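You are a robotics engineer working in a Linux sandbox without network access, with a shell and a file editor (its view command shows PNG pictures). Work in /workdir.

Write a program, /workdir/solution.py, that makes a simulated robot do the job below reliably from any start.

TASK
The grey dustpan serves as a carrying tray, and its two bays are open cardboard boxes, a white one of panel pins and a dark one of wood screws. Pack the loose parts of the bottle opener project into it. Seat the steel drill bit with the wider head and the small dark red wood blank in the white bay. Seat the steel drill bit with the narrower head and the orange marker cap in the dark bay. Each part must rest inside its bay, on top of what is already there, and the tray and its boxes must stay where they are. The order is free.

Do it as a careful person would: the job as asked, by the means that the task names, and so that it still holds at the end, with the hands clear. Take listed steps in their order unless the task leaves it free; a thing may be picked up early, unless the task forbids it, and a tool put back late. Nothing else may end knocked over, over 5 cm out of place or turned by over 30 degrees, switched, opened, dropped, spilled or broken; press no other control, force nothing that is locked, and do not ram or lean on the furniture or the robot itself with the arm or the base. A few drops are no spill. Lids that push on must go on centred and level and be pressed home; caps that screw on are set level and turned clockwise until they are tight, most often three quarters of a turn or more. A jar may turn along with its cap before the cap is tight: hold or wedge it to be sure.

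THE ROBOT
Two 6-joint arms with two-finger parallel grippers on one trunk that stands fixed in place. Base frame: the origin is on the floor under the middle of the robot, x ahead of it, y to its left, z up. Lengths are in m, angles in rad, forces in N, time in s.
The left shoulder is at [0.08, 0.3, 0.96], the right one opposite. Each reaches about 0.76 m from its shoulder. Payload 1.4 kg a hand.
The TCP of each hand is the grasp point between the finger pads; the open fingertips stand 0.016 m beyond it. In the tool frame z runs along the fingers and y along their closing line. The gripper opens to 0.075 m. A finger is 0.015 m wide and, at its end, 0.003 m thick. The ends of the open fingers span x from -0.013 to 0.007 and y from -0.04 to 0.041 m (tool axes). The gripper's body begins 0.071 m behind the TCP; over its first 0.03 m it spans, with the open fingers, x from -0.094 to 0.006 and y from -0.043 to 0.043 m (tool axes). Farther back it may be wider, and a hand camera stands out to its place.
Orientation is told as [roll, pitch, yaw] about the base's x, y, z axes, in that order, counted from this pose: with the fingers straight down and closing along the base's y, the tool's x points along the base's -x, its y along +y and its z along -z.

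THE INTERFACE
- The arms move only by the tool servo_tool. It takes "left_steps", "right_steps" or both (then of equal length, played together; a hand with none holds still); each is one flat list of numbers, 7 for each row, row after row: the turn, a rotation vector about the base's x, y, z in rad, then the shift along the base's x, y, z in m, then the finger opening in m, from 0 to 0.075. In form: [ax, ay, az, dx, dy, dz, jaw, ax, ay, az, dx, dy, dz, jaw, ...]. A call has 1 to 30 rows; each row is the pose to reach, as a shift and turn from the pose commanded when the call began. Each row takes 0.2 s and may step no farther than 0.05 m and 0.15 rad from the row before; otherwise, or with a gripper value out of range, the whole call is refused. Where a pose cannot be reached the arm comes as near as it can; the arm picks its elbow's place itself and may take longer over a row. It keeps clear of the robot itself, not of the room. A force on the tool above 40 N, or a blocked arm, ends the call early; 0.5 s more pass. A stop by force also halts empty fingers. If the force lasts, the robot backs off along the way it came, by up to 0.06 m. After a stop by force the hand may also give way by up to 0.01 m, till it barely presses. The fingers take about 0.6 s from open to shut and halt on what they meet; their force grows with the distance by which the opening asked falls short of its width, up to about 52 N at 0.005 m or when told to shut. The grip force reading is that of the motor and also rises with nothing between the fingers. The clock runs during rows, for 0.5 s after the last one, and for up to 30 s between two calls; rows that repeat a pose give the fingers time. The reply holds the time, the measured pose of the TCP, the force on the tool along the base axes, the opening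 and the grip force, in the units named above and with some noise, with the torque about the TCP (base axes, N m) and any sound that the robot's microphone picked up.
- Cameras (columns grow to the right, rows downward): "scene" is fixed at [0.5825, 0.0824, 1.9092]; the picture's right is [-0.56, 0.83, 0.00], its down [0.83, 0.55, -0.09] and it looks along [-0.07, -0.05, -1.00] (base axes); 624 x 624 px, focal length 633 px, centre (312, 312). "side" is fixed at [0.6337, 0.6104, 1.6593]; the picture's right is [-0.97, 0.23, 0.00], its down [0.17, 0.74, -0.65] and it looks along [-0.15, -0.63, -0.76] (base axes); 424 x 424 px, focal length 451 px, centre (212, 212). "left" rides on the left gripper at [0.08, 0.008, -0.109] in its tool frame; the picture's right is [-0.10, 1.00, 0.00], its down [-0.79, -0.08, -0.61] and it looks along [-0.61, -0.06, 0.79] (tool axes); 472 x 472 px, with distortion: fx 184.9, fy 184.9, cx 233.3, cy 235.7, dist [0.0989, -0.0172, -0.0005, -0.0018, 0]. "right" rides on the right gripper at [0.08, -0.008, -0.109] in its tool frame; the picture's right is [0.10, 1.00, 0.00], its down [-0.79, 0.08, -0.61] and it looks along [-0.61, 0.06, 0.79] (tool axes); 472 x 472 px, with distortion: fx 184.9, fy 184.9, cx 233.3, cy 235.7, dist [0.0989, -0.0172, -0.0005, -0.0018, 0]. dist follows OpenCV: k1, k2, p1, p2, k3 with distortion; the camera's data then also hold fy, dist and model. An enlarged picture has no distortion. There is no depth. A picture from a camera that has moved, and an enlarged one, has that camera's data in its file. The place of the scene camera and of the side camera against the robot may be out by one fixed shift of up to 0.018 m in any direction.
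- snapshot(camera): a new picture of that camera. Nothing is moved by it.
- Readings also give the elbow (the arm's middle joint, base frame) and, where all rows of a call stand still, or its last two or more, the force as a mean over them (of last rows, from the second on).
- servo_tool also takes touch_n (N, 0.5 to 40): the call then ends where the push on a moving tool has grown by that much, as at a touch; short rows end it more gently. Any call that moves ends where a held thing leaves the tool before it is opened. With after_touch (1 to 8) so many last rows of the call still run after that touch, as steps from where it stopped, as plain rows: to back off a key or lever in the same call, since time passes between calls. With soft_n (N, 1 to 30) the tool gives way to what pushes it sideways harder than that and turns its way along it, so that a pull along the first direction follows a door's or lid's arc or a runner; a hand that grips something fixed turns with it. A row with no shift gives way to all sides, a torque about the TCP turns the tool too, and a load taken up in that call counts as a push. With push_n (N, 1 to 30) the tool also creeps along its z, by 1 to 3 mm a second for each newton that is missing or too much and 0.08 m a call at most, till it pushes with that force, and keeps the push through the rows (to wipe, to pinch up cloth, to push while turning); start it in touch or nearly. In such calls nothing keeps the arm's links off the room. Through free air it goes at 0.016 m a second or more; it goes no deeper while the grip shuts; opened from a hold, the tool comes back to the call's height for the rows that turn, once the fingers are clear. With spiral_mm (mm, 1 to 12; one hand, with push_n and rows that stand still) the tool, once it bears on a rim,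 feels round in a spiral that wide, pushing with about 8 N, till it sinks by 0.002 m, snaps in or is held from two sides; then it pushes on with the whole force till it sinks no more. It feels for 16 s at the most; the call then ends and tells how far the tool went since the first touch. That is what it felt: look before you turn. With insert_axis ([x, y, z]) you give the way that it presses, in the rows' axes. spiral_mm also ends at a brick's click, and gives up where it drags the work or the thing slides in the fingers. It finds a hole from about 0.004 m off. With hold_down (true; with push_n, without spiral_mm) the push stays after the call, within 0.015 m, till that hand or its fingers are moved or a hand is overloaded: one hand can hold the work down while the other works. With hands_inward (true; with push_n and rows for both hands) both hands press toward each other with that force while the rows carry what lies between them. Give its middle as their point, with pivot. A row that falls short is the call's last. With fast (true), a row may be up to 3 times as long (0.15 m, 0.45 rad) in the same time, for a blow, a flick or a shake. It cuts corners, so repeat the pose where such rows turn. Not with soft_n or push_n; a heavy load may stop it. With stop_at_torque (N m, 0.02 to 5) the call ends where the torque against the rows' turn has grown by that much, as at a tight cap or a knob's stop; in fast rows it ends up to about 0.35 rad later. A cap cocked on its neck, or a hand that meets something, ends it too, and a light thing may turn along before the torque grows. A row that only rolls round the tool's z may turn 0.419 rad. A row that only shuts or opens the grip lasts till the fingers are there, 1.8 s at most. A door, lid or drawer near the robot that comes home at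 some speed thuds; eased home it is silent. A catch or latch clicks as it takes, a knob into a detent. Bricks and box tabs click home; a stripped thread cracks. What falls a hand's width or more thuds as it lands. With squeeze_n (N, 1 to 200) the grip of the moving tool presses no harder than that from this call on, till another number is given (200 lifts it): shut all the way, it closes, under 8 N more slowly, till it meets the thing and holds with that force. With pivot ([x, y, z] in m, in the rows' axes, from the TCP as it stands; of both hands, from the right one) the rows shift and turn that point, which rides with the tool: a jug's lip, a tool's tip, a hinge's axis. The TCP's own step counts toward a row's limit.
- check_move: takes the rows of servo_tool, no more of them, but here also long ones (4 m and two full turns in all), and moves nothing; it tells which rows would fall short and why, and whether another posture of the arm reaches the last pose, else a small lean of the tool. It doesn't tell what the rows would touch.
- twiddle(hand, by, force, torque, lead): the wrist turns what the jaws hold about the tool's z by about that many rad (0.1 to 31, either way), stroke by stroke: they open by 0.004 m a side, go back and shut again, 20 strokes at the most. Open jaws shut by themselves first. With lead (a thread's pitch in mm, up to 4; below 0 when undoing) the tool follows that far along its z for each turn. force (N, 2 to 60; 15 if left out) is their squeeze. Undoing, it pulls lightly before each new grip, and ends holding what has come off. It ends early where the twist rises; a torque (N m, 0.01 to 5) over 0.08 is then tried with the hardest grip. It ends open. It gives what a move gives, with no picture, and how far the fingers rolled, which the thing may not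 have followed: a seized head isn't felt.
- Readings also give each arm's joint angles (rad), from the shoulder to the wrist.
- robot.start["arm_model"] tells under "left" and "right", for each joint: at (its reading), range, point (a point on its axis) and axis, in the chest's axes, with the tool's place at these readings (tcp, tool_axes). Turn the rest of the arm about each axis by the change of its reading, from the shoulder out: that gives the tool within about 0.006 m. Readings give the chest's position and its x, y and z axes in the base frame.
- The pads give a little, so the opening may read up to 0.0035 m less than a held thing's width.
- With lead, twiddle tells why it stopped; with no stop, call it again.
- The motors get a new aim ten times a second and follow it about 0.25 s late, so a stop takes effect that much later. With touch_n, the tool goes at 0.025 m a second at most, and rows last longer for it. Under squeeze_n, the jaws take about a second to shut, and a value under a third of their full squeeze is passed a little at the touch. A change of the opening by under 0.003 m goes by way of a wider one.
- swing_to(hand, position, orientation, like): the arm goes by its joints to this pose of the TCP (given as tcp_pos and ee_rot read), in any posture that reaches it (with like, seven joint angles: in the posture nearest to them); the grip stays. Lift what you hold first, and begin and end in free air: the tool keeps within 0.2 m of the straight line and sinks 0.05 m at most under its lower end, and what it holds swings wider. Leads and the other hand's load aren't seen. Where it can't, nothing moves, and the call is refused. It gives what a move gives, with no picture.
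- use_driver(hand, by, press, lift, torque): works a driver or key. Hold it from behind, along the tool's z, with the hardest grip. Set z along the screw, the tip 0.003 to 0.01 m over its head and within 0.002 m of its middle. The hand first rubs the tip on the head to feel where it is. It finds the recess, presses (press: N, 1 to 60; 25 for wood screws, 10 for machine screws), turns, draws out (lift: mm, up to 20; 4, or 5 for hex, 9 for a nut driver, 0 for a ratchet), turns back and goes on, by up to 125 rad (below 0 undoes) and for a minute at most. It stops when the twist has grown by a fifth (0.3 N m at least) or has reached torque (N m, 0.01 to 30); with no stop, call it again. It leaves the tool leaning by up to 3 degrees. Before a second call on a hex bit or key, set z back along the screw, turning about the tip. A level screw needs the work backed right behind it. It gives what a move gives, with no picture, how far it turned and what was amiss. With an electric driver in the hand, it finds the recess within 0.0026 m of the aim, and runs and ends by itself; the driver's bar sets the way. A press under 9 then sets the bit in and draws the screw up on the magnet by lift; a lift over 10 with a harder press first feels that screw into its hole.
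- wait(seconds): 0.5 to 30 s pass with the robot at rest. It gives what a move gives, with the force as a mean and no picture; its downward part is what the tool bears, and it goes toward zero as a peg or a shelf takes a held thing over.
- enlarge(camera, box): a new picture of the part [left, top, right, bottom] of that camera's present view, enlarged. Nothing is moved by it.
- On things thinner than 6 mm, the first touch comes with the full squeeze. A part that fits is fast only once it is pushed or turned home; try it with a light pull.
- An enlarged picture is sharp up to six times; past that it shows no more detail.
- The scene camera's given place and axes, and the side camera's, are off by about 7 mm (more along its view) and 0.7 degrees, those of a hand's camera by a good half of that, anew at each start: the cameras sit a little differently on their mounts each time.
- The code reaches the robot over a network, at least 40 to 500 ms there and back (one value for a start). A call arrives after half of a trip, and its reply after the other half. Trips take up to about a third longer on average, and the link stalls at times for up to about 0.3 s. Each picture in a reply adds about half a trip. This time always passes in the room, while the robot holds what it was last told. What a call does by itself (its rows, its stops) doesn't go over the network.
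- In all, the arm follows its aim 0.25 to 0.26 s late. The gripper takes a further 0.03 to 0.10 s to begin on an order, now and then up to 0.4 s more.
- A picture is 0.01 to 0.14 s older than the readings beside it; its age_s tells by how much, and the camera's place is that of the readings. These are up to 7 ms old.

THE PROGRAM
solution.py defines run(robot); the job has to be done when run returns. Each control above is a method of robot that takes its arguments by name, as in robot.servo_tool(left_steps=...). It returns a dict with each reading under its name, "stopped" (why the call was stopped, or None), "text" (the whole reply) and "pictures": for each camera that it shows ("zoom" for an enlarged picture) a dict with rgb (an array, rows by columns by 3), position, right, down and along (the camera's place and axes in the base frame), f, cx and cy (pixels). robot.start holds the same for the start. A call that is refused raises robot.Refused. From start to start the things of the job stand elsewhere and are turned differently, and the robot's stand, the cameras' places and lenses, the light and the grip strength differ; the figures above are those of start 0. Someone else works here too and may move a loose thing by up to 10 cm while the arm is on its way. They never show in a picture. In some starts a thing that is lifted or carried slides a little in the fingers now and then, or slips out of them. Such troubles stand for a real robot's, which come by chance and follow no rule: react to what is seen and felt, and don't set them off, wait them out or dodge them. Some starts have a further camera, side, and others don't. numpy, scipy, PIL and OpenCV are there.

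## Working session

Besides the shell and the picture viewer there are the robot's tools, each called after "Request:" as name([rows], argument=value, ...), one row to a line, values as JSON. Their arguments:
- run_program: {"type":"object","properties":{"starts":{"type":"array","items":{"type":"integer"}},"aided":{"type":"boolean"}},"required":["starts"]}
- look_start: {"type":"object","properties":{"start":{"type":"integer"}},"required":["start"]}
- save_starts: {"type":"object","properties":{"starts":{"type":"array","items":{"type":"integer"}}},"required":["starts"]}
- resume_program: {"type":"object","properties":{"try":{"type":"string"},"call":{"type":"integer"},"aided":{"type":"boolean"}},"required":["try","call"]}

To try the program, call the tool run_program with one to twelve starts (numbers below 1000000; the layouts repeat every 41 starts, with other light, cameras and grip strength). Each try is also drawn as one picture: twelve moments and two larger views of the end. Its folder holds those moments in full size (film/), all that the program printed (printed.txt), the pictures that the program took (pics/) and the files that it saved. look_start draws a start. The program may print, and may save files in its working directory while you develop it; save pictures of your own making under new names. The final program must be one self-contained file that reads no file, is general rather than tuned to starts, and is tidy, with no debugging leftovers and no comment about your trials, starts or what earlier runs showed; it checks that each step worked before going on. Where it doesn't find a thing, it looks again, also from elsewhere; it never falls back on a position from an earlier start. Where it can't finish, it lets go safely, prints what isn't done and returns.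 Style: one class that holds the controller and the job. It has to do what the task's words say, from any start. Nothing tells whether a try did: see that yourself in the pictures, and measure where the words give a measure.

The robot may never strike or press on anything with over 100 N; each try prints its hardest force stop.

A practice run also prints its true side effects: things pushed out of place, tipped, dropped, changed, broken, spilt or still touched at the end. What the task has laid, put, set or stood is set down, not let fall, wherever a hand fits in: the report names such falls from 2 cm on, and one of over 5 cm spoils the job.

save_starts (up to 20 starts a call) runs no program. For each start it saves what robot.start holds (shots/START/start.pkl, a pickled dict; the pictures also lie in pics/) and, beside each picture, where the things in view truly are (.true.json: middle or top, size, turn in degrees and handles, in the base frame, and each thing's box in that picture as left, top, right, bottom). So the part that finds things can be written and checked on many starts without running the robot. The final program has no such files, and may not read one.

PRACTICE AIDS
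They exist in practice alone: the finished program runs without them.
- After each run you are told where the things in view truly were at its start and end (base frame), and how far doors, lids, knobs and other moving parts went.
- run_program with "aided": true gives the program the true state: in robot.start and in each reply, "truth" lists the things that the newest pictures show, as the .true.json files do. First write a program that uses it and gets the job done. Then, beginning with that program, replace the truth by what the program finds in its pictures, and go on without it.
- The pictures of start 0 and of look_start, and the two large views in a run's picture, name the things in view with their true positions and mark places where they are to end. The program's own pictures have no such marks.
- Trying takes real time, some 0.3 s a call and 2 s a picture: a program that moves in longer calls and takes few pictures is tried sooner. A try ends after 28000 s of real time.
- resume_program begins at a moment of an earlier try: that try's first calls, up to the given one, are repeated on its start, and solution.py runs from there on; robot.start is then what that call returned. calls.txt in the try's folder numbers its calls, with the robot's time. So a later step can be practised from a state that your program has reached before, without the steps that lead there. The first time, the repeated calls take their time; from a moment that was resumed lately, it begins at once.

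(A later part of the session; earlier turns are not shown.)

```bash
cd /workdir/dev/src; cat b_arm.py c_sight.py
```

```text
class Packer:
    """The controller of both arms, and the job."""

    def __init__(self, robot):
        self.robot = robot
        self.hands = [Record(name=name, side=side, jaw=JAW_OPEN, heading=0.0, bias=np.zeros(6),
                             load=None) for name, side in HANDS.items()]
        for hand in self.hands:
            pivot, shoulder = np.array(robot.start["arm_model"][hand.name]["point"][:2])
            hand.base = np.r_[pivot[:2], shoulder[2]] + robot.start["chest position"]
            self.read(hand, robot.start)
            view = view_of(robot.start["pictures"][hand.name])
            hand.aim = hand.joints
            hand.eye = (view.pos - hand.pos) @ hand.rot
            hand.eye_rot = hand.rot.T @ view.rot
        self.parts = [Record(name=name, pos=None, on_bench=True, dipped=False, seated=False,
                             tries=0, failures=0, tray_before=None, **facts)
                      for name, facts in PARTS.items()]
        self.tray = None
        self.bays = {}
        self.clutter = []
        self.sightings = []
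        self.map_error = np.zeros(len(MAP_DOUBT))
        self.grain_count = np.zeros(np.round(MAP_SIZE / GRAIN_CELL).astype(int), np.float32)
        self.grain_map = np.zeros((*self.grain_count.shape, 4), np.float32)

    # ------------------------------------------------------------------ moving

    @staticmethod
    def read(hand, reply):
        """Takes in the readings; the heading trails its motor by the play in its gears."""
        hand.pos = np.array(reply[f"{hand.name}_tcp_pos"])
        hand.rot = Rotation.from_euler("xyz", reply[f"{hand.name}_ee_rot"]).as_matrix() @ DOWN
        hand.joints = joints_for(hand, hand.pos, hand.rot)
        hand.joints[0] += np.clip(hand.heading - hand.joints[0], -HEADING_PLAY, HEADING_PLAY)
        hand.heading = hand.joints[0]
        hand.width = reply[f"{hand.name}_gripper_width"]

    def servo(self, hand, aims):
        """One call with a row for each set of joints; False if it was cut short."""
        start = pose_for(hand, hand.aim)
        pos, rot = pose_for(hand, aims)
        rows = np.c_[turn_between(start[1], rot), pos - start[0], np.full(len(aims), hand.jaw)]
        reply = self.robot.servo_tool(**{f"{hand.name}_steps": rows.ravel().tolist()})
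        self.read(hand, reply)
        whole = not reply["stopped"] and not any("out of reach" in key for key in reply)
        hand.aim = aims[-1] if whole else hand.joints
        return whole

    def follow(self, hand, waypoints, pace=1.0):
        """Leads the joints smoothly through the waypoints; False if that was cut short."""
        waypoints = np.clip(np.atleast_2d(waypoints), JOINT_LOW, JOINT_HIGH)
        path = np.vstack([polyline([hand.aim, *waypoints], 0.01), waypoints[-1]])
        pos, rot = pose_for(hand, path)
        steps = np.maximum(length(np.diff(pos, axis=0)) / 0.025,
                           length(turn_between(rot[:-1], rot[1:])) / 0.09)
        progress = np.r_[0, np.cumsum(steps + 1e-9)] / pace
        eased = np.sin(np.linspace(0, np.pi / 2, int(progress[-1]) + 2)[1:]) ** 2 * progress[-1]
        aims = np.array([np.interp(eased, progress, joint) for joint in path.T]).T
        return all(self.servo(hand, aims[first:first + 30]) for first in range(0, len(aims), 30))

    def steer(self, hand, pos, under=0.001, up=Z, pressing=False):
        """Leads the soft joints on, down a line to a place on the map or until something is met.

        Heading and wrist pitch, which have the least friction, correct sideways; the shoulder
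        lowers, and raises only a tool that is well too low. Gives how far it falls short.
        """
        for _ in range(20):
            miss = pos - self.estimate(hand, hand.joints).pos
            aside = miss + up * over(-miss[2], 0.0)
            lead = self.lead(hand)
            leeway = [0.001, under] + 0.3 * over(np.r_[length(lead[:2]), lead[2]], 0.008)
            lower = miss[2] < -leeway[1]
            there = length(aside[:2]) < leeway[0] and not lower and miss[2] < 0.006
            if there or self.is_blocked(hand):
                break
            rise = max(0.8 * miss[2] - 0.001, -0.012) if lower else over(miss[2], 0.003)
            rise *= rise > 0 or length(aside[:2]) < 0.003
            aim = hand.aim + steering(hand, hand.joints, [*aside[:2], 0.0] + rise * up)
            if not self.follow(hand, hand.joints + np.clip(aim - hand.joints, -0.07, 0.07), 0.2):
                break
        short = length(pos - self.estimate(hand, hand.joints).pos)
        if self.is_blocked(hand) and not pressing:
            self.follow(hand, hand.joints + 0.3 * (hand.aim - hand.joints), 0.2)
        return short

    @staticmethod
    def lead(hand):
        """The shift from the tool's aim to where it is; that grows as it presses on something."""
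        return hand.pos - pose_for(hand, hand.aim)[0]

    def is_blocked(self, hand):
        return self.lead(hand)[2] > 0.019 or length(self.lead(hand)[:2]) > 0.017

    def glide(self, hand, shift):
        """Shifts the aim slowly along a straight line; the shoulder alone does the lifting."""
        pos, rot = pose_for(hand, hand.aim)
        line = [raised(hand, joints_near(hand, pos + step * [1, 1, 0], rot), step[2])
                for step in np.linspace(shift / 8, shift, 8)]
        return self.follow(hand, line, 0.2)

    def lift(self, hand, height):
        return self.follow(hand, raised(hand, hand.aim, height + max(self.lead(hand)[2], 0)), 0.3)

    def set_jaw(self, hand, opening):
        hand.jaw = float(np.clip(opening, 0.0, JAW_OPEN))
        self.servo(hand, np.tile(hand.aim, (3, 1)))

    @staticmethod
    def bulk(hand):
        """Points on the gripper and on what it holds, in the tool's frame."""
        load = [placed(surface(hand.load), *hand.load.grip)] if hand.load else []
        return np.vstack([gripper_points(max(hand.jaw, hand.width)), *load])

    def depth(self, hand, tool):
        """How far the hand or its load reaches below the boxes' rim at this pose."""
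        return RIM - placed(self.bulk(hand), tool.pos, tool.rot)[:, 2].min()

    def travel(self, hand, goal):
        """Goes to the goal by the joints, raised wherever something is in the way."""
        require(strain(goal) < 1.3, "that is out of the arm's reach")
        path = np.linspace(hand.aim, np.clip(goal, JOINT_LOW, JOINT_HIGH), 25)
        points, blocks = self.bulk(hand), self.obstacles(hand.load)
        heights = np.zeros(len(path))
        for _ in range(30):
            pos, rot = pose_for(hand, raised(hand, path, heights) + hand.bias)
            room = clearance(placed(points, pos + self.map_shift(pos), rot), blocks)
            heights += 0.005 * (room.min(axis=1) < 0.027)
        heights = ndimage.uniform_filter1d(ndimage.maximum_filter1d(heights, 7), 5)
        require(self.follow(hand, [*raised(hand, path, heights), goal]), "the move was cut short")

    @staticmethod
    def stance(hand, pos, roll):
        """The joints that hold the TCP at a place, with the fingers as steep as is easy."""
        heading = np.arctan2(*(pos - hand.base)[1::-1])
        tilts = np.radians(np.arange(15, 70, 5))
        rot = about(Z, heading) @ about(Y, -tilts) @ about(Z, roll) @ DOWN
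        joints = joints_for(hand, np.asarray(pos), rot)
        return joints[np.argmin(over(strain(joints), -1.0))]

    def park(self, hand):
        """Lifts the hand clear and takes it out of the scene camera's view of the bench."""
        goal = self.stance(hand, hand.base + [0.22, hand.side * 0.08, 0.05], 0.0)
        if np.allclose(hand.aim, goal, atol=1e-4):
            return
        if self.sightings:
            self.lift(hand, over(self.depth(hand, self.estimate(hand, hand.joints)), -0.02))
        self.travel(hand, goal)

    def lookouts(self, hand):
        """Joints from which the hand's camera overlooks its side of the bench."""
        spots = [self.tray.pos + [x, hand.side * y, 0.11]
                 for x, y in ((-0.06, 0.24), (0.0, 0.38), (0.07, 0.16))]
        stances = [self.stance(hand, spot, roll * hand.side)
                   for spot in spots for roll in (1.3, 0.0, -1.3)]
        return [joints for joints in stances if strain(joints) < 0.9]

    # ------------------------------------------------------------------ where the hands are

    def error_terms(self, hand, joints, at_eye):
        """How the map's and the arms' unknown errors, at their usual size, move the tool."""
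        pos, rot = pose_for(hand, joints)
        lever = pos - MAP_MIDDLE
        by_map = np.eye(6, 7)
        by_map[:3, 3:] = np.c_[np.cross(np.eye(3), lever).T, lever + at_eye * rot @ hand.eye]
        own = np.c_[jacobian(hand, joints) * JOINT_DOUBT, np.kron(np.diag([0.0015, 0.007]), rot)]
        terms = np.hstack([by_map * MAP_DOUBT] + [own * (hand is other) for other in self.hands])
        return Record(hand=hand, joints=joints, pos=pos, rot=rot, terms=terms)

    def estimate(self, hand, joints, at_eye=False):
        """The tool's pose on the map at these readings, its covariance and the errors behind it."""
        cases = [self.error_terms(hand, joints, at_eye), *self.sightings]
        terms = np.vstack([case.terms for case in cases])
        places = np.array([[*case.joints, 9 * case.hand.side] for case in cases])
        alike = np.exp(-(length(places[:, None] - places) / 0.4) ** 2)
        joint = terms @ terms.T + np.kron(alike, scatter(0.0009, 0.003))
        for index, seen in enumerate(self.sightings, 1):
            joint[6 * index:6 * index + 6, 6 * index:6 * index + 6] += seen.noise
        trust = np.linalg.inv(joint[6:, 6:])
        weights = trust @ np.ravel([seen.error for seen in self.sightings])
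        error = joint[:6, 6:] @ weights
        return Record(pos=cases[0].pos + error[:3], rot=rotation(error[3:]) @ cases[0].rot,
                      doubt=joint[:6, :6] - joint[:6, 6:] @ trust @ joint[6:, :6],
                      causes=terms[6:].T @ weights)

    def add_sighting(self, hand, fit, area):
        """Learns from a pose found by the grain; a small area of grain counts for little."""
        case = self.error_terms(hand, hand.joints, at_eye=True)
        case.error = np.r_[fit.pos - case.pos, turn_between(case.rot, fit.rot)]
        case.noise = fit.doubt * (0.03 / area) ** 3 + scatter(0.0003, 0.001)
        self.sightings.append(case)
        by_map, by_hands = np.split(self.estimate(hand, hand.joints).causes, [len(MAP_DOUBT)])
        self.map_error = by_map * MAP_DOUBT
        for each, own in zip(self.hands, np.split(by_hands, len(self.hands))):
            each.bias = own[:6] * JOINT_DOUBT

    def map_shift(self, pos):
        """How far the map is out at these places, by its shift, turn and scale."""
        shift, turn, scale = np.split(self.map_error, [3, 6])
        return shift + np.cross(turn, pos - MAP_MIDDLE) + scale * (pos - MAP_MIDDLE)

    def rough_joints(self, hand, pos, rot):
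        """About the readings at which the tool has each of many poses on the map."""
        return joints_for(hand, pos - self.map_shift(pos), rot) - hand.bias

    def joints_to(self, hand, target):
        """The readings at which the tool has the target's place on the map, and nearly its turn."""
        joints = np.clip(self.rough_joints(hand, target.pos, target.rot), JOINT_LOW, JOINT_HIGH)
        for _ in range(2):
            (pos, rot), tool = pose_for(hand, joints), self.estimate(hand, joints)
            joints = joints_near(hand, pos + target.pos - tool.pos, target.rot @ tool.rot.T @ rot)
        return joints

    def joints_over(self, hand, target, height):
        """The readings at which the tool is this high up on its way in to the target."""
        foot = Record(pos=target.pos + height * (target.up - Z), rot=target.rot)
        return raised(hand, self.joints_to(hand, foot), height)

    def on_map(self, hand, view, at_eye=False):
        """Gives a picture that the hand's camera has just taken its pose on the map."""
        tool = self.estimate(hand, hand.joints, at_eye)
        view.pos, view.rot = tool.pos + tool.rot @ hand.eye, tool.rot @ hand.eye_rot
        return view

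    @staticmethod
    def in_tool(hand, view):
        """Gives a hand's picture its pose in the tool's frame, and marks what the gripper hides."""
        view.pos, view.rot = hand.eye, hand.eye_rot
        points = gripper_points(hand.width)
        fingers, body = points[:, 2] > -0.058, np.abs(points[:, 2] + 0.075) < 0.02
        hidden = np.zeros(view.rgb.shape[:2], np.uint8)
        for chosen in (fingers & (points[:, 1] > 0), fingers & (points[:, 1] < 0), body):
            for half in (points[:, 2] > -0.014, points[:, 2] < -0.010):
                if (chosen & half).any():
                    paint(hidden, project(view, points[chosen & half]))
        view.hidden = cv2.dilate(hidden, disc(0.008 * view.focal[0]))
        return view

    def finger_view(self, hand):
        """An enlarged picture around the TCP, with its pose in the tool's frame."""
        whole = view_of(self.robot.start["pictures"][hand.name])
        return self.in_tool(hand, self.enlarge(hand.name, whole.centre, 0.55 * whole.focal[0]))

    def find_eye(self, hand):
        """Finds where the camera truly sits, from the fingers' outline at two openings."""
        z = np.r_[np.arange(FINGERTIP - 0.002, -0.022, -0.0015), [FINGERTIP] * 12]
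        _, front, thick = finger_section(z)
        tip = z == FINGERTIP
        thick[tip] *= np.linspace(0.2, 0.7, tip.sum())
        sides = np.array([[-1], [1]])
        normals = vectors(0, sides * ~tip, 2 * tip).reshape(-1, 3)
        looks = []
        for opening in (0.01, JAW_OPEN):
            self.set_jaw(hand, opening)
            view = self.finger_view(hand)
            edges = vectors(front, sides * (hand.width / 2 + thick), z).reshape(-1, 3)
            looks.append((view, blur(view.rgb[..., 0], 0.7), edges))

        def cost(trial, gap):
            total = 0
            for view, red, edges in looks:
                inner, outer = (sample(red, project(view, edges + way * normals - trial[:, None]))
                                for way in (-gap, gap))
                total = total + np.tanh((inner - outer) / 80).mean(axis=1) / len(looks)
            return total

        shift, _ = search(partial(cost, gap=0.002), np.zeros(3), 0.006, 600)
        shift, fit = search(partial(cost, gap=0.0004), shift, 0.002, rounds=15)
        if fit < -0.25:
            hand.eye = hand.eye + shift
        return fit < -0.25

    def look(self, hand):
        """A new picture from the hand's camera, placed on the map by the grain that it shows."""
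        view = self.in_tool(hand, self.snapshot(hand.name))
        view.matched = self.sight(hand, self.on_map(hand, view, at_eye=True))
        return self.on_map(hand, view)

    def sight(self, hand, view):
        """Matches the grain in a hand's picture to the map; True if that gave the hand's pose."""
        prior = self.estimate(hand, hand.joints, at_eye=True)
        prior.doubt = prior.doubt + scatter(0.0015, 0.007)
        seen = self.grain_seen(view)
        if seen is None:
            return False
        rays = (seen.points - view.pos) @ prior.rot
        order = length(seen.points - seen.middle)
        fits = []
        for fit in self.grain_guesses(hand, prior, seen):
            for radius in (0.06, 0.09, 0.14, 1.0):
                near = np.flatnonzero(order < radius)[:3000]
                fit = self.match_grain(hand, prior, fit, rays[near], seen.values[near], 6)
            fits.append(fit)
        fit = max(fits, key=lambda fit: fit.score)
        fit = self.match_grain(hand, prior, fit, rays, seen.values, 15)
        if fit.score > 0.55:
            self.add_sighting(hand, fit, seen.area)
        return fit.score > 0.55

    def grain_seen(self, view):
        """The grain that a hand's picture shows sharply and the map holds too, or None."""
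        cell = 0.0007
        offsets = np.arange(-0.25, 0.25, cell)
        ground = grid(view.pos[0] + offsets, view.pos[1] + offsets, BENCH)
        pixels = project(view, ground)
        wood = cv2.medianBlur((colours(view.rgb)["wood"] > 0.5).astype(np.uint8), 5)
        across, along = np.gradient(pixels, cell, axis=(0, 1))
        area = np.abs(across[..., 0] * along[..., 1] - across[..., 1] * along[..., 0])
        mask = ((sample(cv2.erode(wood, disc(2), borderValue=0), pixels) > 0.99)
                & (area > 350 * length(along)) & ((ground - view.pos) @ view.rot[:, 2] > 0.02))
        shared = mask & (sample(self.grain_count, map_pixels(ground, GRAIN_CELL)) > 0)
        if shared.sum() * cell ** 2 < 0.003:
            return None
        image = grain(sample(view.rgb, pixels), mask, cell)
        worth = blur((shared * np.minimum(area / (length(along) + 1), 1000))[::10, ::10], 5)
        chosen = np.random.default_rng(0).permutation(np.flatnonzero(mask))[:12000]
        return Record(area=shared.sum() * cell ** 2, image=image, corner=ground[0, 0], cell=cell,
                      eye=view.pos, middle=ground[::10, ::10].reshape(-1, 3)[worth.argmax()],
                      points=ground.reshape(-1, 3)[chosen], values=image.ravel()[chosen])

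    def grain_guesses(self, hand, prior, seen):
        """Likely poses of the tool, each slid to where a patch of its grain fits the map best."""
        cell, half = 2 * GRAIN_CELL, 55
        spread = np.sqrt(np.diag(prior.doubt))
        slide = int(min(3 * spread[:2].max() + 0.3 * spread[3:].max(), 0.05) / cell) + 2
        coarse = np.ascontiguousarray(self.grain_map[::2, ::2, 0])
        patch = grid(*[np.arange(-half, half + 1) * cell] * 2, 0)
        count = int(np.clip(spread[3:].max() * 4000, 30, 200))
        errors = np.random.default_rng(0).multivariate_normal(np.zeros(6), prior.doubt, count)
        guesses = []
        for error in errors:
            turn = rotation(error[3:])
            pos, rot = prior.pos + error[2] * Z, turn @ prior.rot
            eye = pos + rot @ hand.eye
            middle = eye + to_level(eye, turn @ (seen.middle - seen.eye))
            source = seen.eye + to_level(seen.eye, (middle + patch - eye) @ turn)
            pattern = sample(seen.image, (source - seen.corner)[..., 1::-1] / seen.cell)
            around = cv2.getRectSubPix(coarse, (2 * (half + slide) + 1,) * 2,
                                       tuple(map_pixels(middle, cell)))
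            score = cv2.matchTemplate(around, pattern, cv2.TM_CCORR)
            score /= np.sqrt((pattern ** 2).sum() * np.count_nonzero(pattern) + 1e-9)
            shift = (np.array(np.unravel_index(score.argmax(), score.shape)) - slide) * cell
            guesses.append(Record(pos=pos + [*shift, 0], rot=rot, score=score.max()))
        return [prior] + sorted(guesses, key=lambda guess: -guess.score)[:3 + count // 20]

    def match_grain(self, hand, prior, start, rays, values, rounds):
        """Refines the tool's pose until the grain along the rays agrees with the map."""
        pos, rot = start.pos, start.rot
        belief = np.linalg.inv(4 * prior.doubt)
        for _ in range(rounds):
            eye = pos + rot @ hand.eye
            reach = to_level(eye, rays @ rot.T)
            found = sample(self.grain_map, map_pixels(eye + reach, GRAIN_CELL))
            known = found[:, 3] > 0.99
            if known.sum() < 150:
                return Record(pos=pos, rot=rot, score=0.0)
            reach, found, own = reach[known], found[known], values[known]
            slope = np.c_[found[:, 1:3], -(found[:, 1:3] * reach[:, :2]).sum(axis=1) / reach[:, 2]]
            effect = np.c_[slope, np.cross(eye + reach - pos, slope)]
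            score = unit(own) @ unit(found[:, 0])
            residue = unit(own) * length(found[:, 0]) / max(score, 0.6) - found[:, 0]
            doubt = np.linalg.inv(effect.T @ effect / 30 + belief)
            step = doubt @ (effect.T @ residue / 30
                            + belief @ np.r_[prior.pos - pos, turn_between(rot, prior.rot)])
            pos, rot = pos + step[:3], rotation(step[3:]) @ rot
        return Record(pos=pos, rot=rot, score=score, doubt=doubt)
```

```bash
cd /workdir/dev/src; cat f_job.py e_plan.py
```

```text
    # ------------------------------------------------------------------ the job

    def run(self):
        ready = any(self.attempt(self.prepare, "getting ready") for _ in range(3))
        while ready and (part := self.next_part()):
            part.tries += 1
            worked = self.attempt(partial(self.pack, part), part.name)
            part.failures = 0 if worked else part.failures + 1
            for hand in self.hands:
                self.withdraw(hand)
            self.attempt(self.survey, "looking over the bench")
        for part in self.parts:
            print(f"The {part.name} is {'seated' if part.seated else 'NOT known to be seated'} "
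                  f"in the {part.bay} bay.")

    def attempt(self, step, subject):
        """Takes a step; where that meets a setback, tells of it and gives False."""
        try:
            step()
        except (RuntimeError, self.robot.Refused) as setback:
            print(f"Setback ({subject}): {setback}")
            return False
        return True

    def next_part(self):
        """The first part that isn't seated; one that won't leave the bench lets others go ahead."""
        waiting = [part for part in self.parts if not part.seated and part.tries < 10]
        return min(waiting, key=lambda part: part.on_bench and part.failures > 3, default=None)

    def prepare(self):
        """Maps the bench and finds both hands on the map."""
        for hand in self.hands:
            self.park(hand)
        for camera in ("scene", "scene", "side"):
            if not self.tray and camera in self.robot.start["pictures"]:
                self.tray = self.find_tray(self.snapshot(camera))
        require(self.tray, "the dustpan isn't to be seen")
        self.survey()
        for x, y in ((-0.03, 0.24), (-0.03, -0.24), (0.17, 0.22), (0.17, -0.22), (0.22, 0.0),
                     (0.03, 0.44), (0.0, -0.44)):
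            self.learn_grain(self.close_up(self.tray.pos + [x, y, 0], 0.14))
        for hand in self.hands:
            self.calibrate(hand)
            self.park(hand)

    def calibrate(self, hand):
        """Finds the hand's camera against its fingers, and the arm's errors against the map."""
        lookouts = self.lookouts(hand)
        for joints in lookouts[:3]:
            self.travel(hand, joints)
            if self.find_eye(hand):
                break
        matches = 0
        for joints in lookouts:
            if matches < 3:
                self.travel(hand, joints)
                matches += self.look(hand).matched
        require(matches > 1, f"the {hand.name} hand doesn't find its place by the wood grain")

    def survey(self):
        """With the hands parked, finds the bays, the parts not yet seated and the clutter."""
        view, close = self.snapshot("scene"), self.close_up(self.tray.pos, 0.16)
        followed = {name: self.follow_box(bay, close) for name, bay in self.bays.items()}
        self.bays = close.bays = followed or self.find_bays(close)
        for part in self.parts:
            if not part.seated:
                self.locate(part, view, close)
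        self.find_clutter(view)

    def locate(self, part, view, close):
        """Finds out where a part lies, and whether it is seated."""
        found = self.find_on_bench(part, view, enlarging=True)
        part.on_bench = found is not None
        if part.on_bench or part.tray_before is None:
            part.tray_before = close
        found = found or self.find_on_tray(part, close)
        part.seated = self.is_seated(part, found)
        if part.seated:
            part.pos, part.rot = settled(part, found or part)
        else:
            part.pos, part.rot = (found.pos, found.rot) if found else (None, None)

    def is_seated(self, part, found):
        """Whether a part is in its bay, a long one with neither end on the rim.

        Pins and screws can hide a part, so one that was last over its bay and is found nowhere
        counts as seated.
        """
        bay, pos = self.bays[part.bay], (found or part).pos
        long = len(part.pieces) > 1
        propped = found and long and end_heights(part, pos, found.rot).max() > SEATED
        return pos is not None and is_over(pos, bay, bay.half) and not propped

    def seek(self, part):
        """Looks for a part with the hands' cameras."""
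        for hand in self.hands_by(self.bays[part.bay].pos):
            for joints in self.lookouts(hand):
                if part.pos is None:
                    self.travel(hand, joints)
                    if found := self.find_on_bench(part, self.look(hand)):
                        part.pos, part.rot, part.on_bench = found.pos, found.rot, True
            self.park(hand)
        require(part.pos is not None, "it isn't to be seen")
        self.find_clutter(self.snapshot("scene"))

    def pack(self, part):
        """Takes a part to its bay; one that lies badly is first drawn nearer or laid down anew."""
        if part.pos is None:
            self.seek(part)
        grasp = self.plan(part)
        if part.on_bench and grasp.cost - grasp.release.cost > 25:
            pull = self.plan_pull(part)
            if pull.cost < 150:
                self.pull(part, pull)
                return
        unsure = len(part.pieces) > 1 and not part.on_bench
        awkward = grasp.release.cost > 12.5 and not part.square and part.tries < 3
        relay = self.plan_relay(part, grasp.hand) if unsure or awkward else None
        if relay and (unsure or relay.cost < grasp.cost - 3):
            self.pick(part, relay.grasp, refuge=relay.setting)
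            self.set_down(grasp.hand)
        else:
            require(grasp.cost < RISKY, "there is no safe way to take it")
            self.pick(part, grasp, refuge=grasp if part.on_bench else grasp.release)
            self.place(part, grasp)

    def reach_for(self, part, target):
        """Brings the hand over a pose at the part, and makes sure that the part is still there."""
        hand = target.hand
        wide = placed(gripper_points(JAW_OPEN), target.pos + 0.03 * target.up, target.rot)
        roomy = clearance(wide, self.obstacles()).min() > 0.006
        self.set_jaw(hand, JAW_OPEN if roomy else target.opening)
        self.travel(hand, self.joints_over(hand, target, 0.055))
        self.confirm(part, target)
        self.follow(hand, [self.joints_over(hand, target, height) for height in (0.055, 0.04)], 0.5)
        self.steer(hand, target.pos + 0.035 * target.up, under=0.004)
        self.confirm(part, target)
        self.set_jaw(hand, target.opening)

    def confirm(self, part, target):
        """Looks at a part from close by; where it has shifted a little, the target follows."""
        view = self.look(target.hand)
        if not part.on_bench:
            return
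        guess = [*part.pos[:2], heading_of(part.rot)]
        found = self.fit_lying(part, view, guess)
        turn = found.rot @ part.rot.T
        change = max(length(found.pos - part.pos), abs(part.pieces[0][0] * heading_of(turn)))
        require(found.score > 0.38 and change < 0.013, "it doesn't lie where it was seen")
        if change > 0.007:
            target.pos, target.rot = found.pos + turn @ (target.pos - part.pos), turn @ target.rot
            part.pos, part.rot = found.pos, found.rot

    def pull(self, part, pull):
        self.reach_for(part, pull)
        self.steer(pull.hand, pull.pos - 0.010 * Z, pressing=True)
        self.glide(pull.hand, pull.shift)

    def pick(self, part, grasp, refuge):
        """Grips and lifts a part; the refuge is a pose in which the hand can set it down again."""
        hand = grasp.hand
        self.reach_for(part, grasp)
        short = self.steer(hand, grasp.pos, up=grasp.up)
        require(short < 0.006, "the fingers don't get down to it")
        self.set_jaw(hand, 0.0)
        require(abs(hand.width - grasp.width) < 0.005, "the fingers didn't close on it")
        pos, rot = grip_of(part, self.estimate(hand, hand.joints))
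        hand.load, part.refuge, part.grip = part, refuge, (pos * [1, 0, 1], rot)
        part.dipped = False
        part.marks = self.mark_edges(part, self.finger_view(hand))
        self.lift(hand, 0.045)
        require(hand.width > EMPTY, "it has slipped out of the fingers")

    def has_slid(self, hand):
        """Makes sure that the hand still holds its part, and sees how that now sits."""
        part = hand.load
        require(hand.width > EMPTY, "it has slipped out of the fingers")
        held = self.fit_held(part, self.finger_view(hand))
        if held.score < 0.25:
            require(part.failures or not part.on_bench, "how it is held isn't to be seen")
            return False
        skin = surface(part) * [1, part.square, part.square]
        slid = length(placed(skin, *held.grip) - placed(skin, *part.grip)).max() > 0.002
        if slid:
            part.grip = held.grip
        return slid

    def carry(self, hand, target, aside=0.0):
        """Carries a part over the top of the target's way in, or aside of it; gives that place."""
        depth = self.depth(hand, target)
        goal = raised(hand, self.joints_over(hand, target, depth), 0.03)
        goal[0] += aside * hand.side
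        self.travel(hand, goal)
        return target.pos + depth * target.up

    def place(self, part, grasp):
        """Lowers a held part into its bay, planning anew whenever it has slid, and lets go."""
        hand = grasp.hand
        self.has_slid(hand)
        release = self.plan_release(hand, part, part.grip, grasp.width, grasp.release)
        self.carry(hand, release, aside=0.33)
        self.look(hand)
        slid, slack = self.has_slid(hand), 0.007
        for _ in range(5):
            if slid:
                release = self.plan_release(hand, part, part.grip, grasp.width, release)
            require(release.cost < grasp.release.cost + 20, "it sits badly in the fingers")
            self.steer(hand, self.carry(hand, release) + 0.014 * Z, under=0.006)
            self.look(hand)
            if slid := self.has_slid(hand):
                continue
            short = self.steer(hand, release.pos, under=0.003, up=release.up)
            require(hand.width > EMPTY, "it has slipped out of the fingers")
            if short < slack:
                pose = self.load_pose(hand)
                part.dipped = end_heights(part, pose.pos, pose.rot)[0] < -0.015
                self.let_go(hand)
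                return
            self.back_out(hand, release)
            slack = 0.016
        raise RuntimeError("it doesn't go into its bay")

    def back_out(self, hand, release):
        """Lifts a part that has met the rim, and shifts the release away from the end that did."""
        pose = self.load_pose(hand)
        tail, head = np.abs(end_heights(hand.load, pose.pos, pose.rot))
        release.pos = release.pos + 0.004 * np.sign(head - tail) * pose.rot[:, 0] * [1, 1, 0]
        self.glide(hand, self.depth(hand, self.estimate(hand, hand.joints)) * release.up + 0.02 * Z)

    def load_pose(self, hand):
        tool, (pos, rot) = self.estimate(hand, hand.joints), hand.load.grip
        return Record(pos=tool.pos + tool.rot @ pos, rot=tool.rot @ rot)

    def let_go(self, hand):
        """Opens the fingers a little and draws them out; their load comes to lie below."""
        if part := hand.load:
            part.pos, part.rot = settled(part, self.load_pose(hand))
        hand.load = None
        self.set_jaw(hand, hand.width + LET_GO + 0.001)
        self.glide(hand, (0.008 + max(self.lead(hand)[2], 0)) * Z - 0.025 * hand.rot[:, 2])

    def set_down(self, hand):
        refuge = hand.load.refuge
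        self.carry(hand, refuge)
        self.look(hand)
        self.steer(hand, refuge.pos, up=refuge.up)
        self.let_go(hand)

    def withdraw(self, hand):
        """Sets down a part that is still held, and parks the hand."""
        subject = f"{hand.name} hand"
        for _ in range(3):
            if hand.load and hand.width > EMPTY:
                self.attempt(partial(self.set_down, hand), subject)
        if hand.jaw == 0:
            self.attempt(partial(self.let_go, hand), subject)
        for _ in range(3):
            if self.attempt(partial(self.park, hand), subject):
                break

    # ------------------------------------------------------------------ planning

    def obstacles(self, without=None):
        """All that stands on the bench, as blocks; the bench's own may be all but touched."""
        bench = Record(pos=BENCH * Z, rot=np.eye(3))
        if not self.bays:
            return [block(bench, [-2, -2, -0.5], [2, 2, 0.065])]
        return [block(bench, [-2, -2, -0.5], [2, 2, -0.002]), *self.clutter, *self.tray_blocks(),
                *self.loose_blocks(without)]

    def tray_blocks(self):
        (a, b), high = TRAY_HALF + 0.002, RIM - BENCH
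        blocks = [block(self.tray, [-a, -b, -0.1], [a, b, 0.002]),
                  block(self.tray, [-a - 0.001, -b, 0], [-a + 0.018, b, high + 0.002]),
                  block(self.tray, [-a - 0.130, -0.016, 0], [-a + 0.010, 0.016, high + 0.009])]
        for side in (-1, 1):
            slope = Record(pos=self.tray.pos + self.tray.rot @ [TRAY_CREST, side * b, high],
                           rot=self.tray.rot @ about(Y, np.arctan2(high - 0.005, a + 0.06)))
            blocks += [block(self.tray, [-a, side * b, 0], [TRAY_CREST, side * (b - 0.007), high]),
                       block(slope, [0, 0, 0], [0.175, -side * 0.007, -0.06])]
        for bay in self.bays.values():
            (a, b), (c, d) = bay.half - CARD, BOX_HALF
            blocks.append(block(bay, [-c, -d, -0.1], [c, d, FILL - RIM]))
            for side in (-1, 1):
                blocks += [block(bay, [side * a, -d, -high], [side * c, d, 0]),
                           block(bay, [-c, side * b, -high], [c, side * d, 0])]
        return blocks

    def relief(self):
        """The height of the tray and its boxes over the bench, as an image of the map."""
        heights = np.zeros(np.round(MAP_SIZE / RELIEF_CELL).astype(int), np.float32)
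        for solid in self.tray_blocks():
            xs, ys = (np.arange(-half, half, RELIEF_CELL / 2) for half in solid.half[:2])
            top = placed(grid(xs, ys, solid.half[2]).reshape(-1, 3), solid.pos, solid.rot)
            columns, rows = np.round(map_pixels(top, RELIEF_CELL)).astype(int).T
            np.maximum.at(heights, (rows, columns), top[:, 2] - BENCH)
        return cv2.dilate(heights, disc(3))

    def loose_blocks(self, without):
        return [block(part, [start, -half, -half], [end, half, half])
                for part in self.parts
                if part.pos is not None and not (without and without.name == part.name)
                for start, end, half in part.pieces[:2]]

    def obstacles_near(self, pos, without):
        return [solid for solid in self.obstacles(without)
                if clearance(pos * [1, 1, 0] + BENCH * Z, [solid], 0.2) < 0.2]

    def hands_by(self, pos):
        """Both hands, the one whose shoulder is nearer to a place first."""
        return sorted(self.hands, key=lambda hand: length(hand.base - pos))

    def pose_cost(self, hand, pos, rot, opening, blocks):
        """What speaks against each of many tool poses: strained joints and lack of room."""
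        used = strain(self.rough_joints(hand, pos, rot))
        cost = over(used, -1.0) ** 2 + 60 * over(used, 0.0) ** 2
        points = gripper_points(opening)
        possible = used < 1.5
        room = clearance(placed(points, pos[possible], rot[possible]), blocks, 0.015)
        lack = (0.003 + 0.035 * length(points - FINGERTIP * Z) - room).max(axis=1)
        cost[possible] += (over(lack, 0.0) / 0.0015) ** 2 + (over(lack, 0.0025) / 0.0005) ** 2
        return np.where(possible, np.minimum(cost, 3000), cost + 3000)

    def grasps(self, hand, part):
        """The best few ways to take the part: across its axis, by its ends or by its head."""
        blocks = self.obstacles_near(part.pos, part)
        (tail, _, half), *heads = part.pieces[:2]
        skirted = blocks + [block(part, [start + 0.0025, -wide, -wide], [end, wide, wide])
                            for start, end, wide in heads]
        span = np.add(part.hold, [0.0, 0.0] if part.on_bench else [0.006, -0.012])
        holds = [Record(by_ends=0, width=2 * half, span=span, blocks=skirted),
                 Record(by_ends=1, width=-2 * tail, span=np.array([-0.004, 0.004]) * part.square,
                        blocks=blocks)]
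        holds += [Record(by_ends=0, width=2 * wide, span=[(start + end) / 2] * 2, blocks=blocks)
                  for start, end, wide in heads if not part.on_bench]
        found = [grasp for hold in holds if hold.width + SPARE < JAW_OPEN for way in (0, np.pi)
                 for grasp in self.grasps_at(hand, part, hold, way + hold.by_ends * np.pi / 2)]
        return sorted(found, key=lambda grasp: grasp.cost)[:5]

    def grasps_at(self, hand, part, hold, yaw):
        """The best grasps at one kind of hold, one for each range of the fingers' slant."""
        flat, (first, last), opening = hold.by_ends or part.square, hold.span, hold.width + SPARE
        place, lean, slant = (values.ravel() for values in np.meshgrid(
            np.linspace(first, last, int((last - first) / 0.003) + 1),
            [0.0] if flat else np.radians(np.arange(-30, 31, 5) * (1 if part.on_bench else 2)),
            np.radians(np.arange(-56, 57, 4))))
        rot = part.rot @ about(Z, yaw) @ about(X, lean) @ about(Y, slant) @ DOWN
        middle = part.pos + np.outer(place, part.rot[:, hold.by_ends])
        points = gripper_points(opening)
        lowest = placed(points[points[:, 2] == FINGERTIP], middle, rot)[..., 2].min(axis=1)
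        floor = placed(surface(part), part.pos, part.rot)[:, 2].min()
        depth = np.maximum((floor + 0.001 - lowest) / -rot[:, 2, 2], 0.003)
        bite = ((FINGERTIP - depth) * np.cos(slant) + 0.004 * np.abs(np.sin(slant))
                + flat * part.pieces[0][2])
        pos = middle - depth[:, None] * rot[..., 2]
        up = Z if part.on_bench or first > part.hold[1] else part.rot[:, 2] / part.rot[2, 2]
        cost = (np.maximum(*(self.pose_cost(hand, pos, rot, jaw, hold.blocks)
                             for jaw in (opening, hold.width)))
                + (over(0.006, bite) / 0.001) ** 2 + (lean / 0.4) ** 2 + (slant / 0.7) ** 2
                + ((place - part.balance) / 0.014) ** 2 + 2 * hold.by_ends)
        groups = np.round(slant / 0.45)
        chosen = [np.argmin(cost + 1e6 * (groups != group)) for group in np.unique(groups)]
        return [Record(hand=hand, pos=pos[best], rot=rot[best], cost=cost[best], up=up,
                       width=hold.width, opening=opening) for best in chosen]

    def plan_release(self, hand, part, grip, width, near=None):
        """The tool's pose that holds the part low in its bay, and the slanting way in.

        The boxes are narrowest at the mouth, so a long part dips in with one end first.
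        """
        bay = self.bays[part.bay]
        blocks, others = self.obstacles_near(bay.pos, part), self.loose_blocks(part)
        skin = surface(part)
        rest = placed(part.balance * X[None], *resting_pose(part, 0, 0, 0, FILL))[0, 2]
        mouth = bay.half - CARD

        def poses(trial):
            yaw, pitch, spin = trial[..., 3:6].T
            pos = bay.pos + trial[..., :3] @ bay.rot.T
            rot = bay.rot @ about(Z, yaw) @ about(Y, pitch) @ about(X, spin)
            return (pos, rot), holding(grip, pos, rot)

        def cost(trial):
            (pos, rot), tool = poses(trial)
            pitch, spin, slope = trial[:, 4:].T
            points = placed(skin, pos, rot)
            flat, height = np.split((points - bay.pos) @ bay.rot, [2], axis=-1)
            depth = over(0.0, height)
            passing = (mouth - np.abs(flat + depth * slope[:, None, None] * X[:2])).min(axis=1)
            inside = mouth + (BOTTOM_HALF - mouth) * depth / (RIM - FILL) - np.abs(flat)
            sunk = np.maximum(over(FILL + 0.002, points[..., 2]), -clearance(points, others, 0.001))
            proud = end_heights(part, pos, rot).max(axis=0)
            drop = pos[:, 2] + part.balance * rot[:, 2, 0] - rest
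            landing = clearance(points * [1, 1, 0] + (FILL + 0.03) * Z, others, 0.007).min(axis=1)
            return (self.pose_cost(hand, *tool, width + LET_GO, blocks)
                    + ((over(0.009, passing) / 0.002) ** 2).sum(axis=1)
                    + (over(0.005, passing.min(axis=1)) / 0.0008) ** 2
                    + (over(0.004, inside.min(axis=(1, 2))) / 0.002) ** 2
                    + (sunk.max(axis=1) / 0.001) ** 2 + (over(proud, -0.006) / 0.006) ** 2
                    + (drop / 0.014) ** 2 + (over(drop, 0.036) / 0.003) ** 2
                    + (over(0.007, landing) / 0.004) ** 2
                    + (len(part.pieces) > 1) * (over(pitch, -0.2) / 0.15) ** 2
                    + (pitch / 0.5) ** 2 + (slope / 0.4) ** 2 + part.square * np.sin(2 * spin) ** 2)

        spread = np.array([0.006, 0.006, 0.006, 0.15, 0.2, 0.2, 0.15])
        if near is None:
            rng = np.random.default_rng(0)
            seeds = rng.uniform(-1, 1, (3000, 7)) * [0.004, 0.008, 0.01, 0.4, 0.7, 1.3, 0.3]
            seeds[:, 2] -= 0.01
            seeds[::2, 3] += np.pi
            easy = strain(self.rough_joints(hand, *poses(seeds)[1]))
            seeds = seeds[np.argsort(over(easy, 0.0), kind="stable")[:400]]
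            place, least = search(cost, seeds[np.argsort(cost(seeds))[:20]], spread, 160, 12)
        else:
            place, least = search(cost, near.place, spread / 2, 200, 16)
        pos, rot = poses(place)[1]
        return Record(pos=pos, rot=rot, place=place, cost=least, up=Z + place[6] * bay.rot[:, 0])

    def plan_pull(self, part):
        """How a fingertip, over a part's far edge or else on its top, can draw it within reach."""
        hand = self.hands_by(part.pos)[0]
        away = (part.pos - hand.base) * [1, 1, 0]
        _, end, half = part.pieces[0]
        edge = 1 / (np.abs(unit(away) @ part.rot)[:2] / [end, half]).max()
        blocks = self.obstacles_near(part.pos - 0.1 * unit(away), part)
        veers = np.radians(np.arange(-30, 31, 10))
        shifts = about(Z, veers) @ unit(away) * -np.clip(length(away) - 0.62, 0.04, 0.11)
        ends = placed(surface(part), part.pos + shifts, part.rot)
        room = clearance(ends, blocks[1:], 0.045).min(axis=1)
        shift = shifts[np.argmax(room - 0.03 * veers ** 2)]
        tilt, swing, roll = (np.radians(values.ravel()) for values in np.meshgrid(
            np.arange(40, 85, 2), np.arange(-24, 25, 12), [-110, -100, -90, -75, 75, 90, 100, 110]))
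        rot = (about(Z, np.arctan2(away[1], away[0])) @ about(Y, -tilt) @ about(X, swing)
               @ about(Z, roll) @ DOWN)
        found = []
        for short, opening in product(np.linspace(0, 2 * edge, 6), np.linspace(0.004, JAW_OPEN, 4)):
            tip = vectors(0.001, -np.sign(rot[:, 2, 1]) * (opening / 2 + 0.003), FINGERTIP)
            pos = part.pos + (edge + 0.003 - short) * unit(away) + half * Z - turned(rot, tip)
            cost = ((tilt / 0.3) ** 2 + (rot[:, 2, 0] / 0.25) ** 2 + (swing / 0.5) ** 2
                    + 15 * (short > 0) + 10 * (short / edge) ** 2
                    + sum(self.pose_cost(hand, pos + step, rot, opening, blocks)
                          for step in (0, shift / 2, shift)))
            best = cost.argmin()
            found.append(Record(hand=hand, pos=pos[best], rot=rot[best], cost=cost[best],
                                opening=opening, up=Z, shift=shift))
        return min(found, key=lambda pull: pull.cost)

    def plan_relay(self, part, hand):
        """The best way to lay a round part down beside the tray and pack it from there, or None."""
        spot = self.tray.pos + [-0.075, 0.24 * hand.side, 0]
        blocks, grasps = self.obstacles_near(spot, part), self.grasps(hand, part)
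        x, y, spin = (values.ravel() for values in np.meshgrid(
            spot[0] + np.linspace(-0.022, 0.022, 3), spot[1] + np.linspace(-0.04, 0.04, 5),
            np.radians(np.arange(-75, 76, 15))))
        found = []
        for heading in heading_of(part.rot) + np.linspace(-2.0, 2.0, 17):
            pos, rot = resting_pose(part, x, y, heading)
            room = clearance(placed(surface(part), pos, rot), blocks[1:]).min(axis=1)
            tools = [holding(grip_of(part, grasp), pos, rot @ about(X, spin)) for grasp in grasps]
            costs = (over(0.025, room) / 0.005) ** 2 + [
                grasp.cost + self.pose_cost(hand, *tool, grasp.opening, blocks)
                for grasp, tool in zip(grasps, tools)]
            way, place = np.unravel_index(costs.argmin(), costs.shape)
            if costs.min() < min(grasps[0].cost + 25, RISKY):
                laid = Record(**vars(part) | dict(pos=pos[place], rot=rot, on_bench=True))
                setting = Record(pos=tools[way][0][place], rot=tools[way][1][place], up=Z)
                found.append(Record(grasp=grasps[way], setting=setting,
                                    cost=self.plan(laid).cost + costs.min() / 10))
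        return min(found, key=lambda relay: relay.cost, default=None)

    def plan(self, part):
        """The best grasp of the part, with the release that goes with it."""
        best = None
        for rank, hand in enumerate(self.hands_by(part.pos)):
            for grasp in self.grasps(hand, part):
                if best and grasp.cost + 8 * rank > best.cost:
                    break
                grasp.release = self.plan_release(hand, part, grip_of(part, grasp), grasp.width)
                grasp.cost += grasp.release.cost
                if best is None or grasp.cost < best.cost:
                    best = grasp
        return best
```

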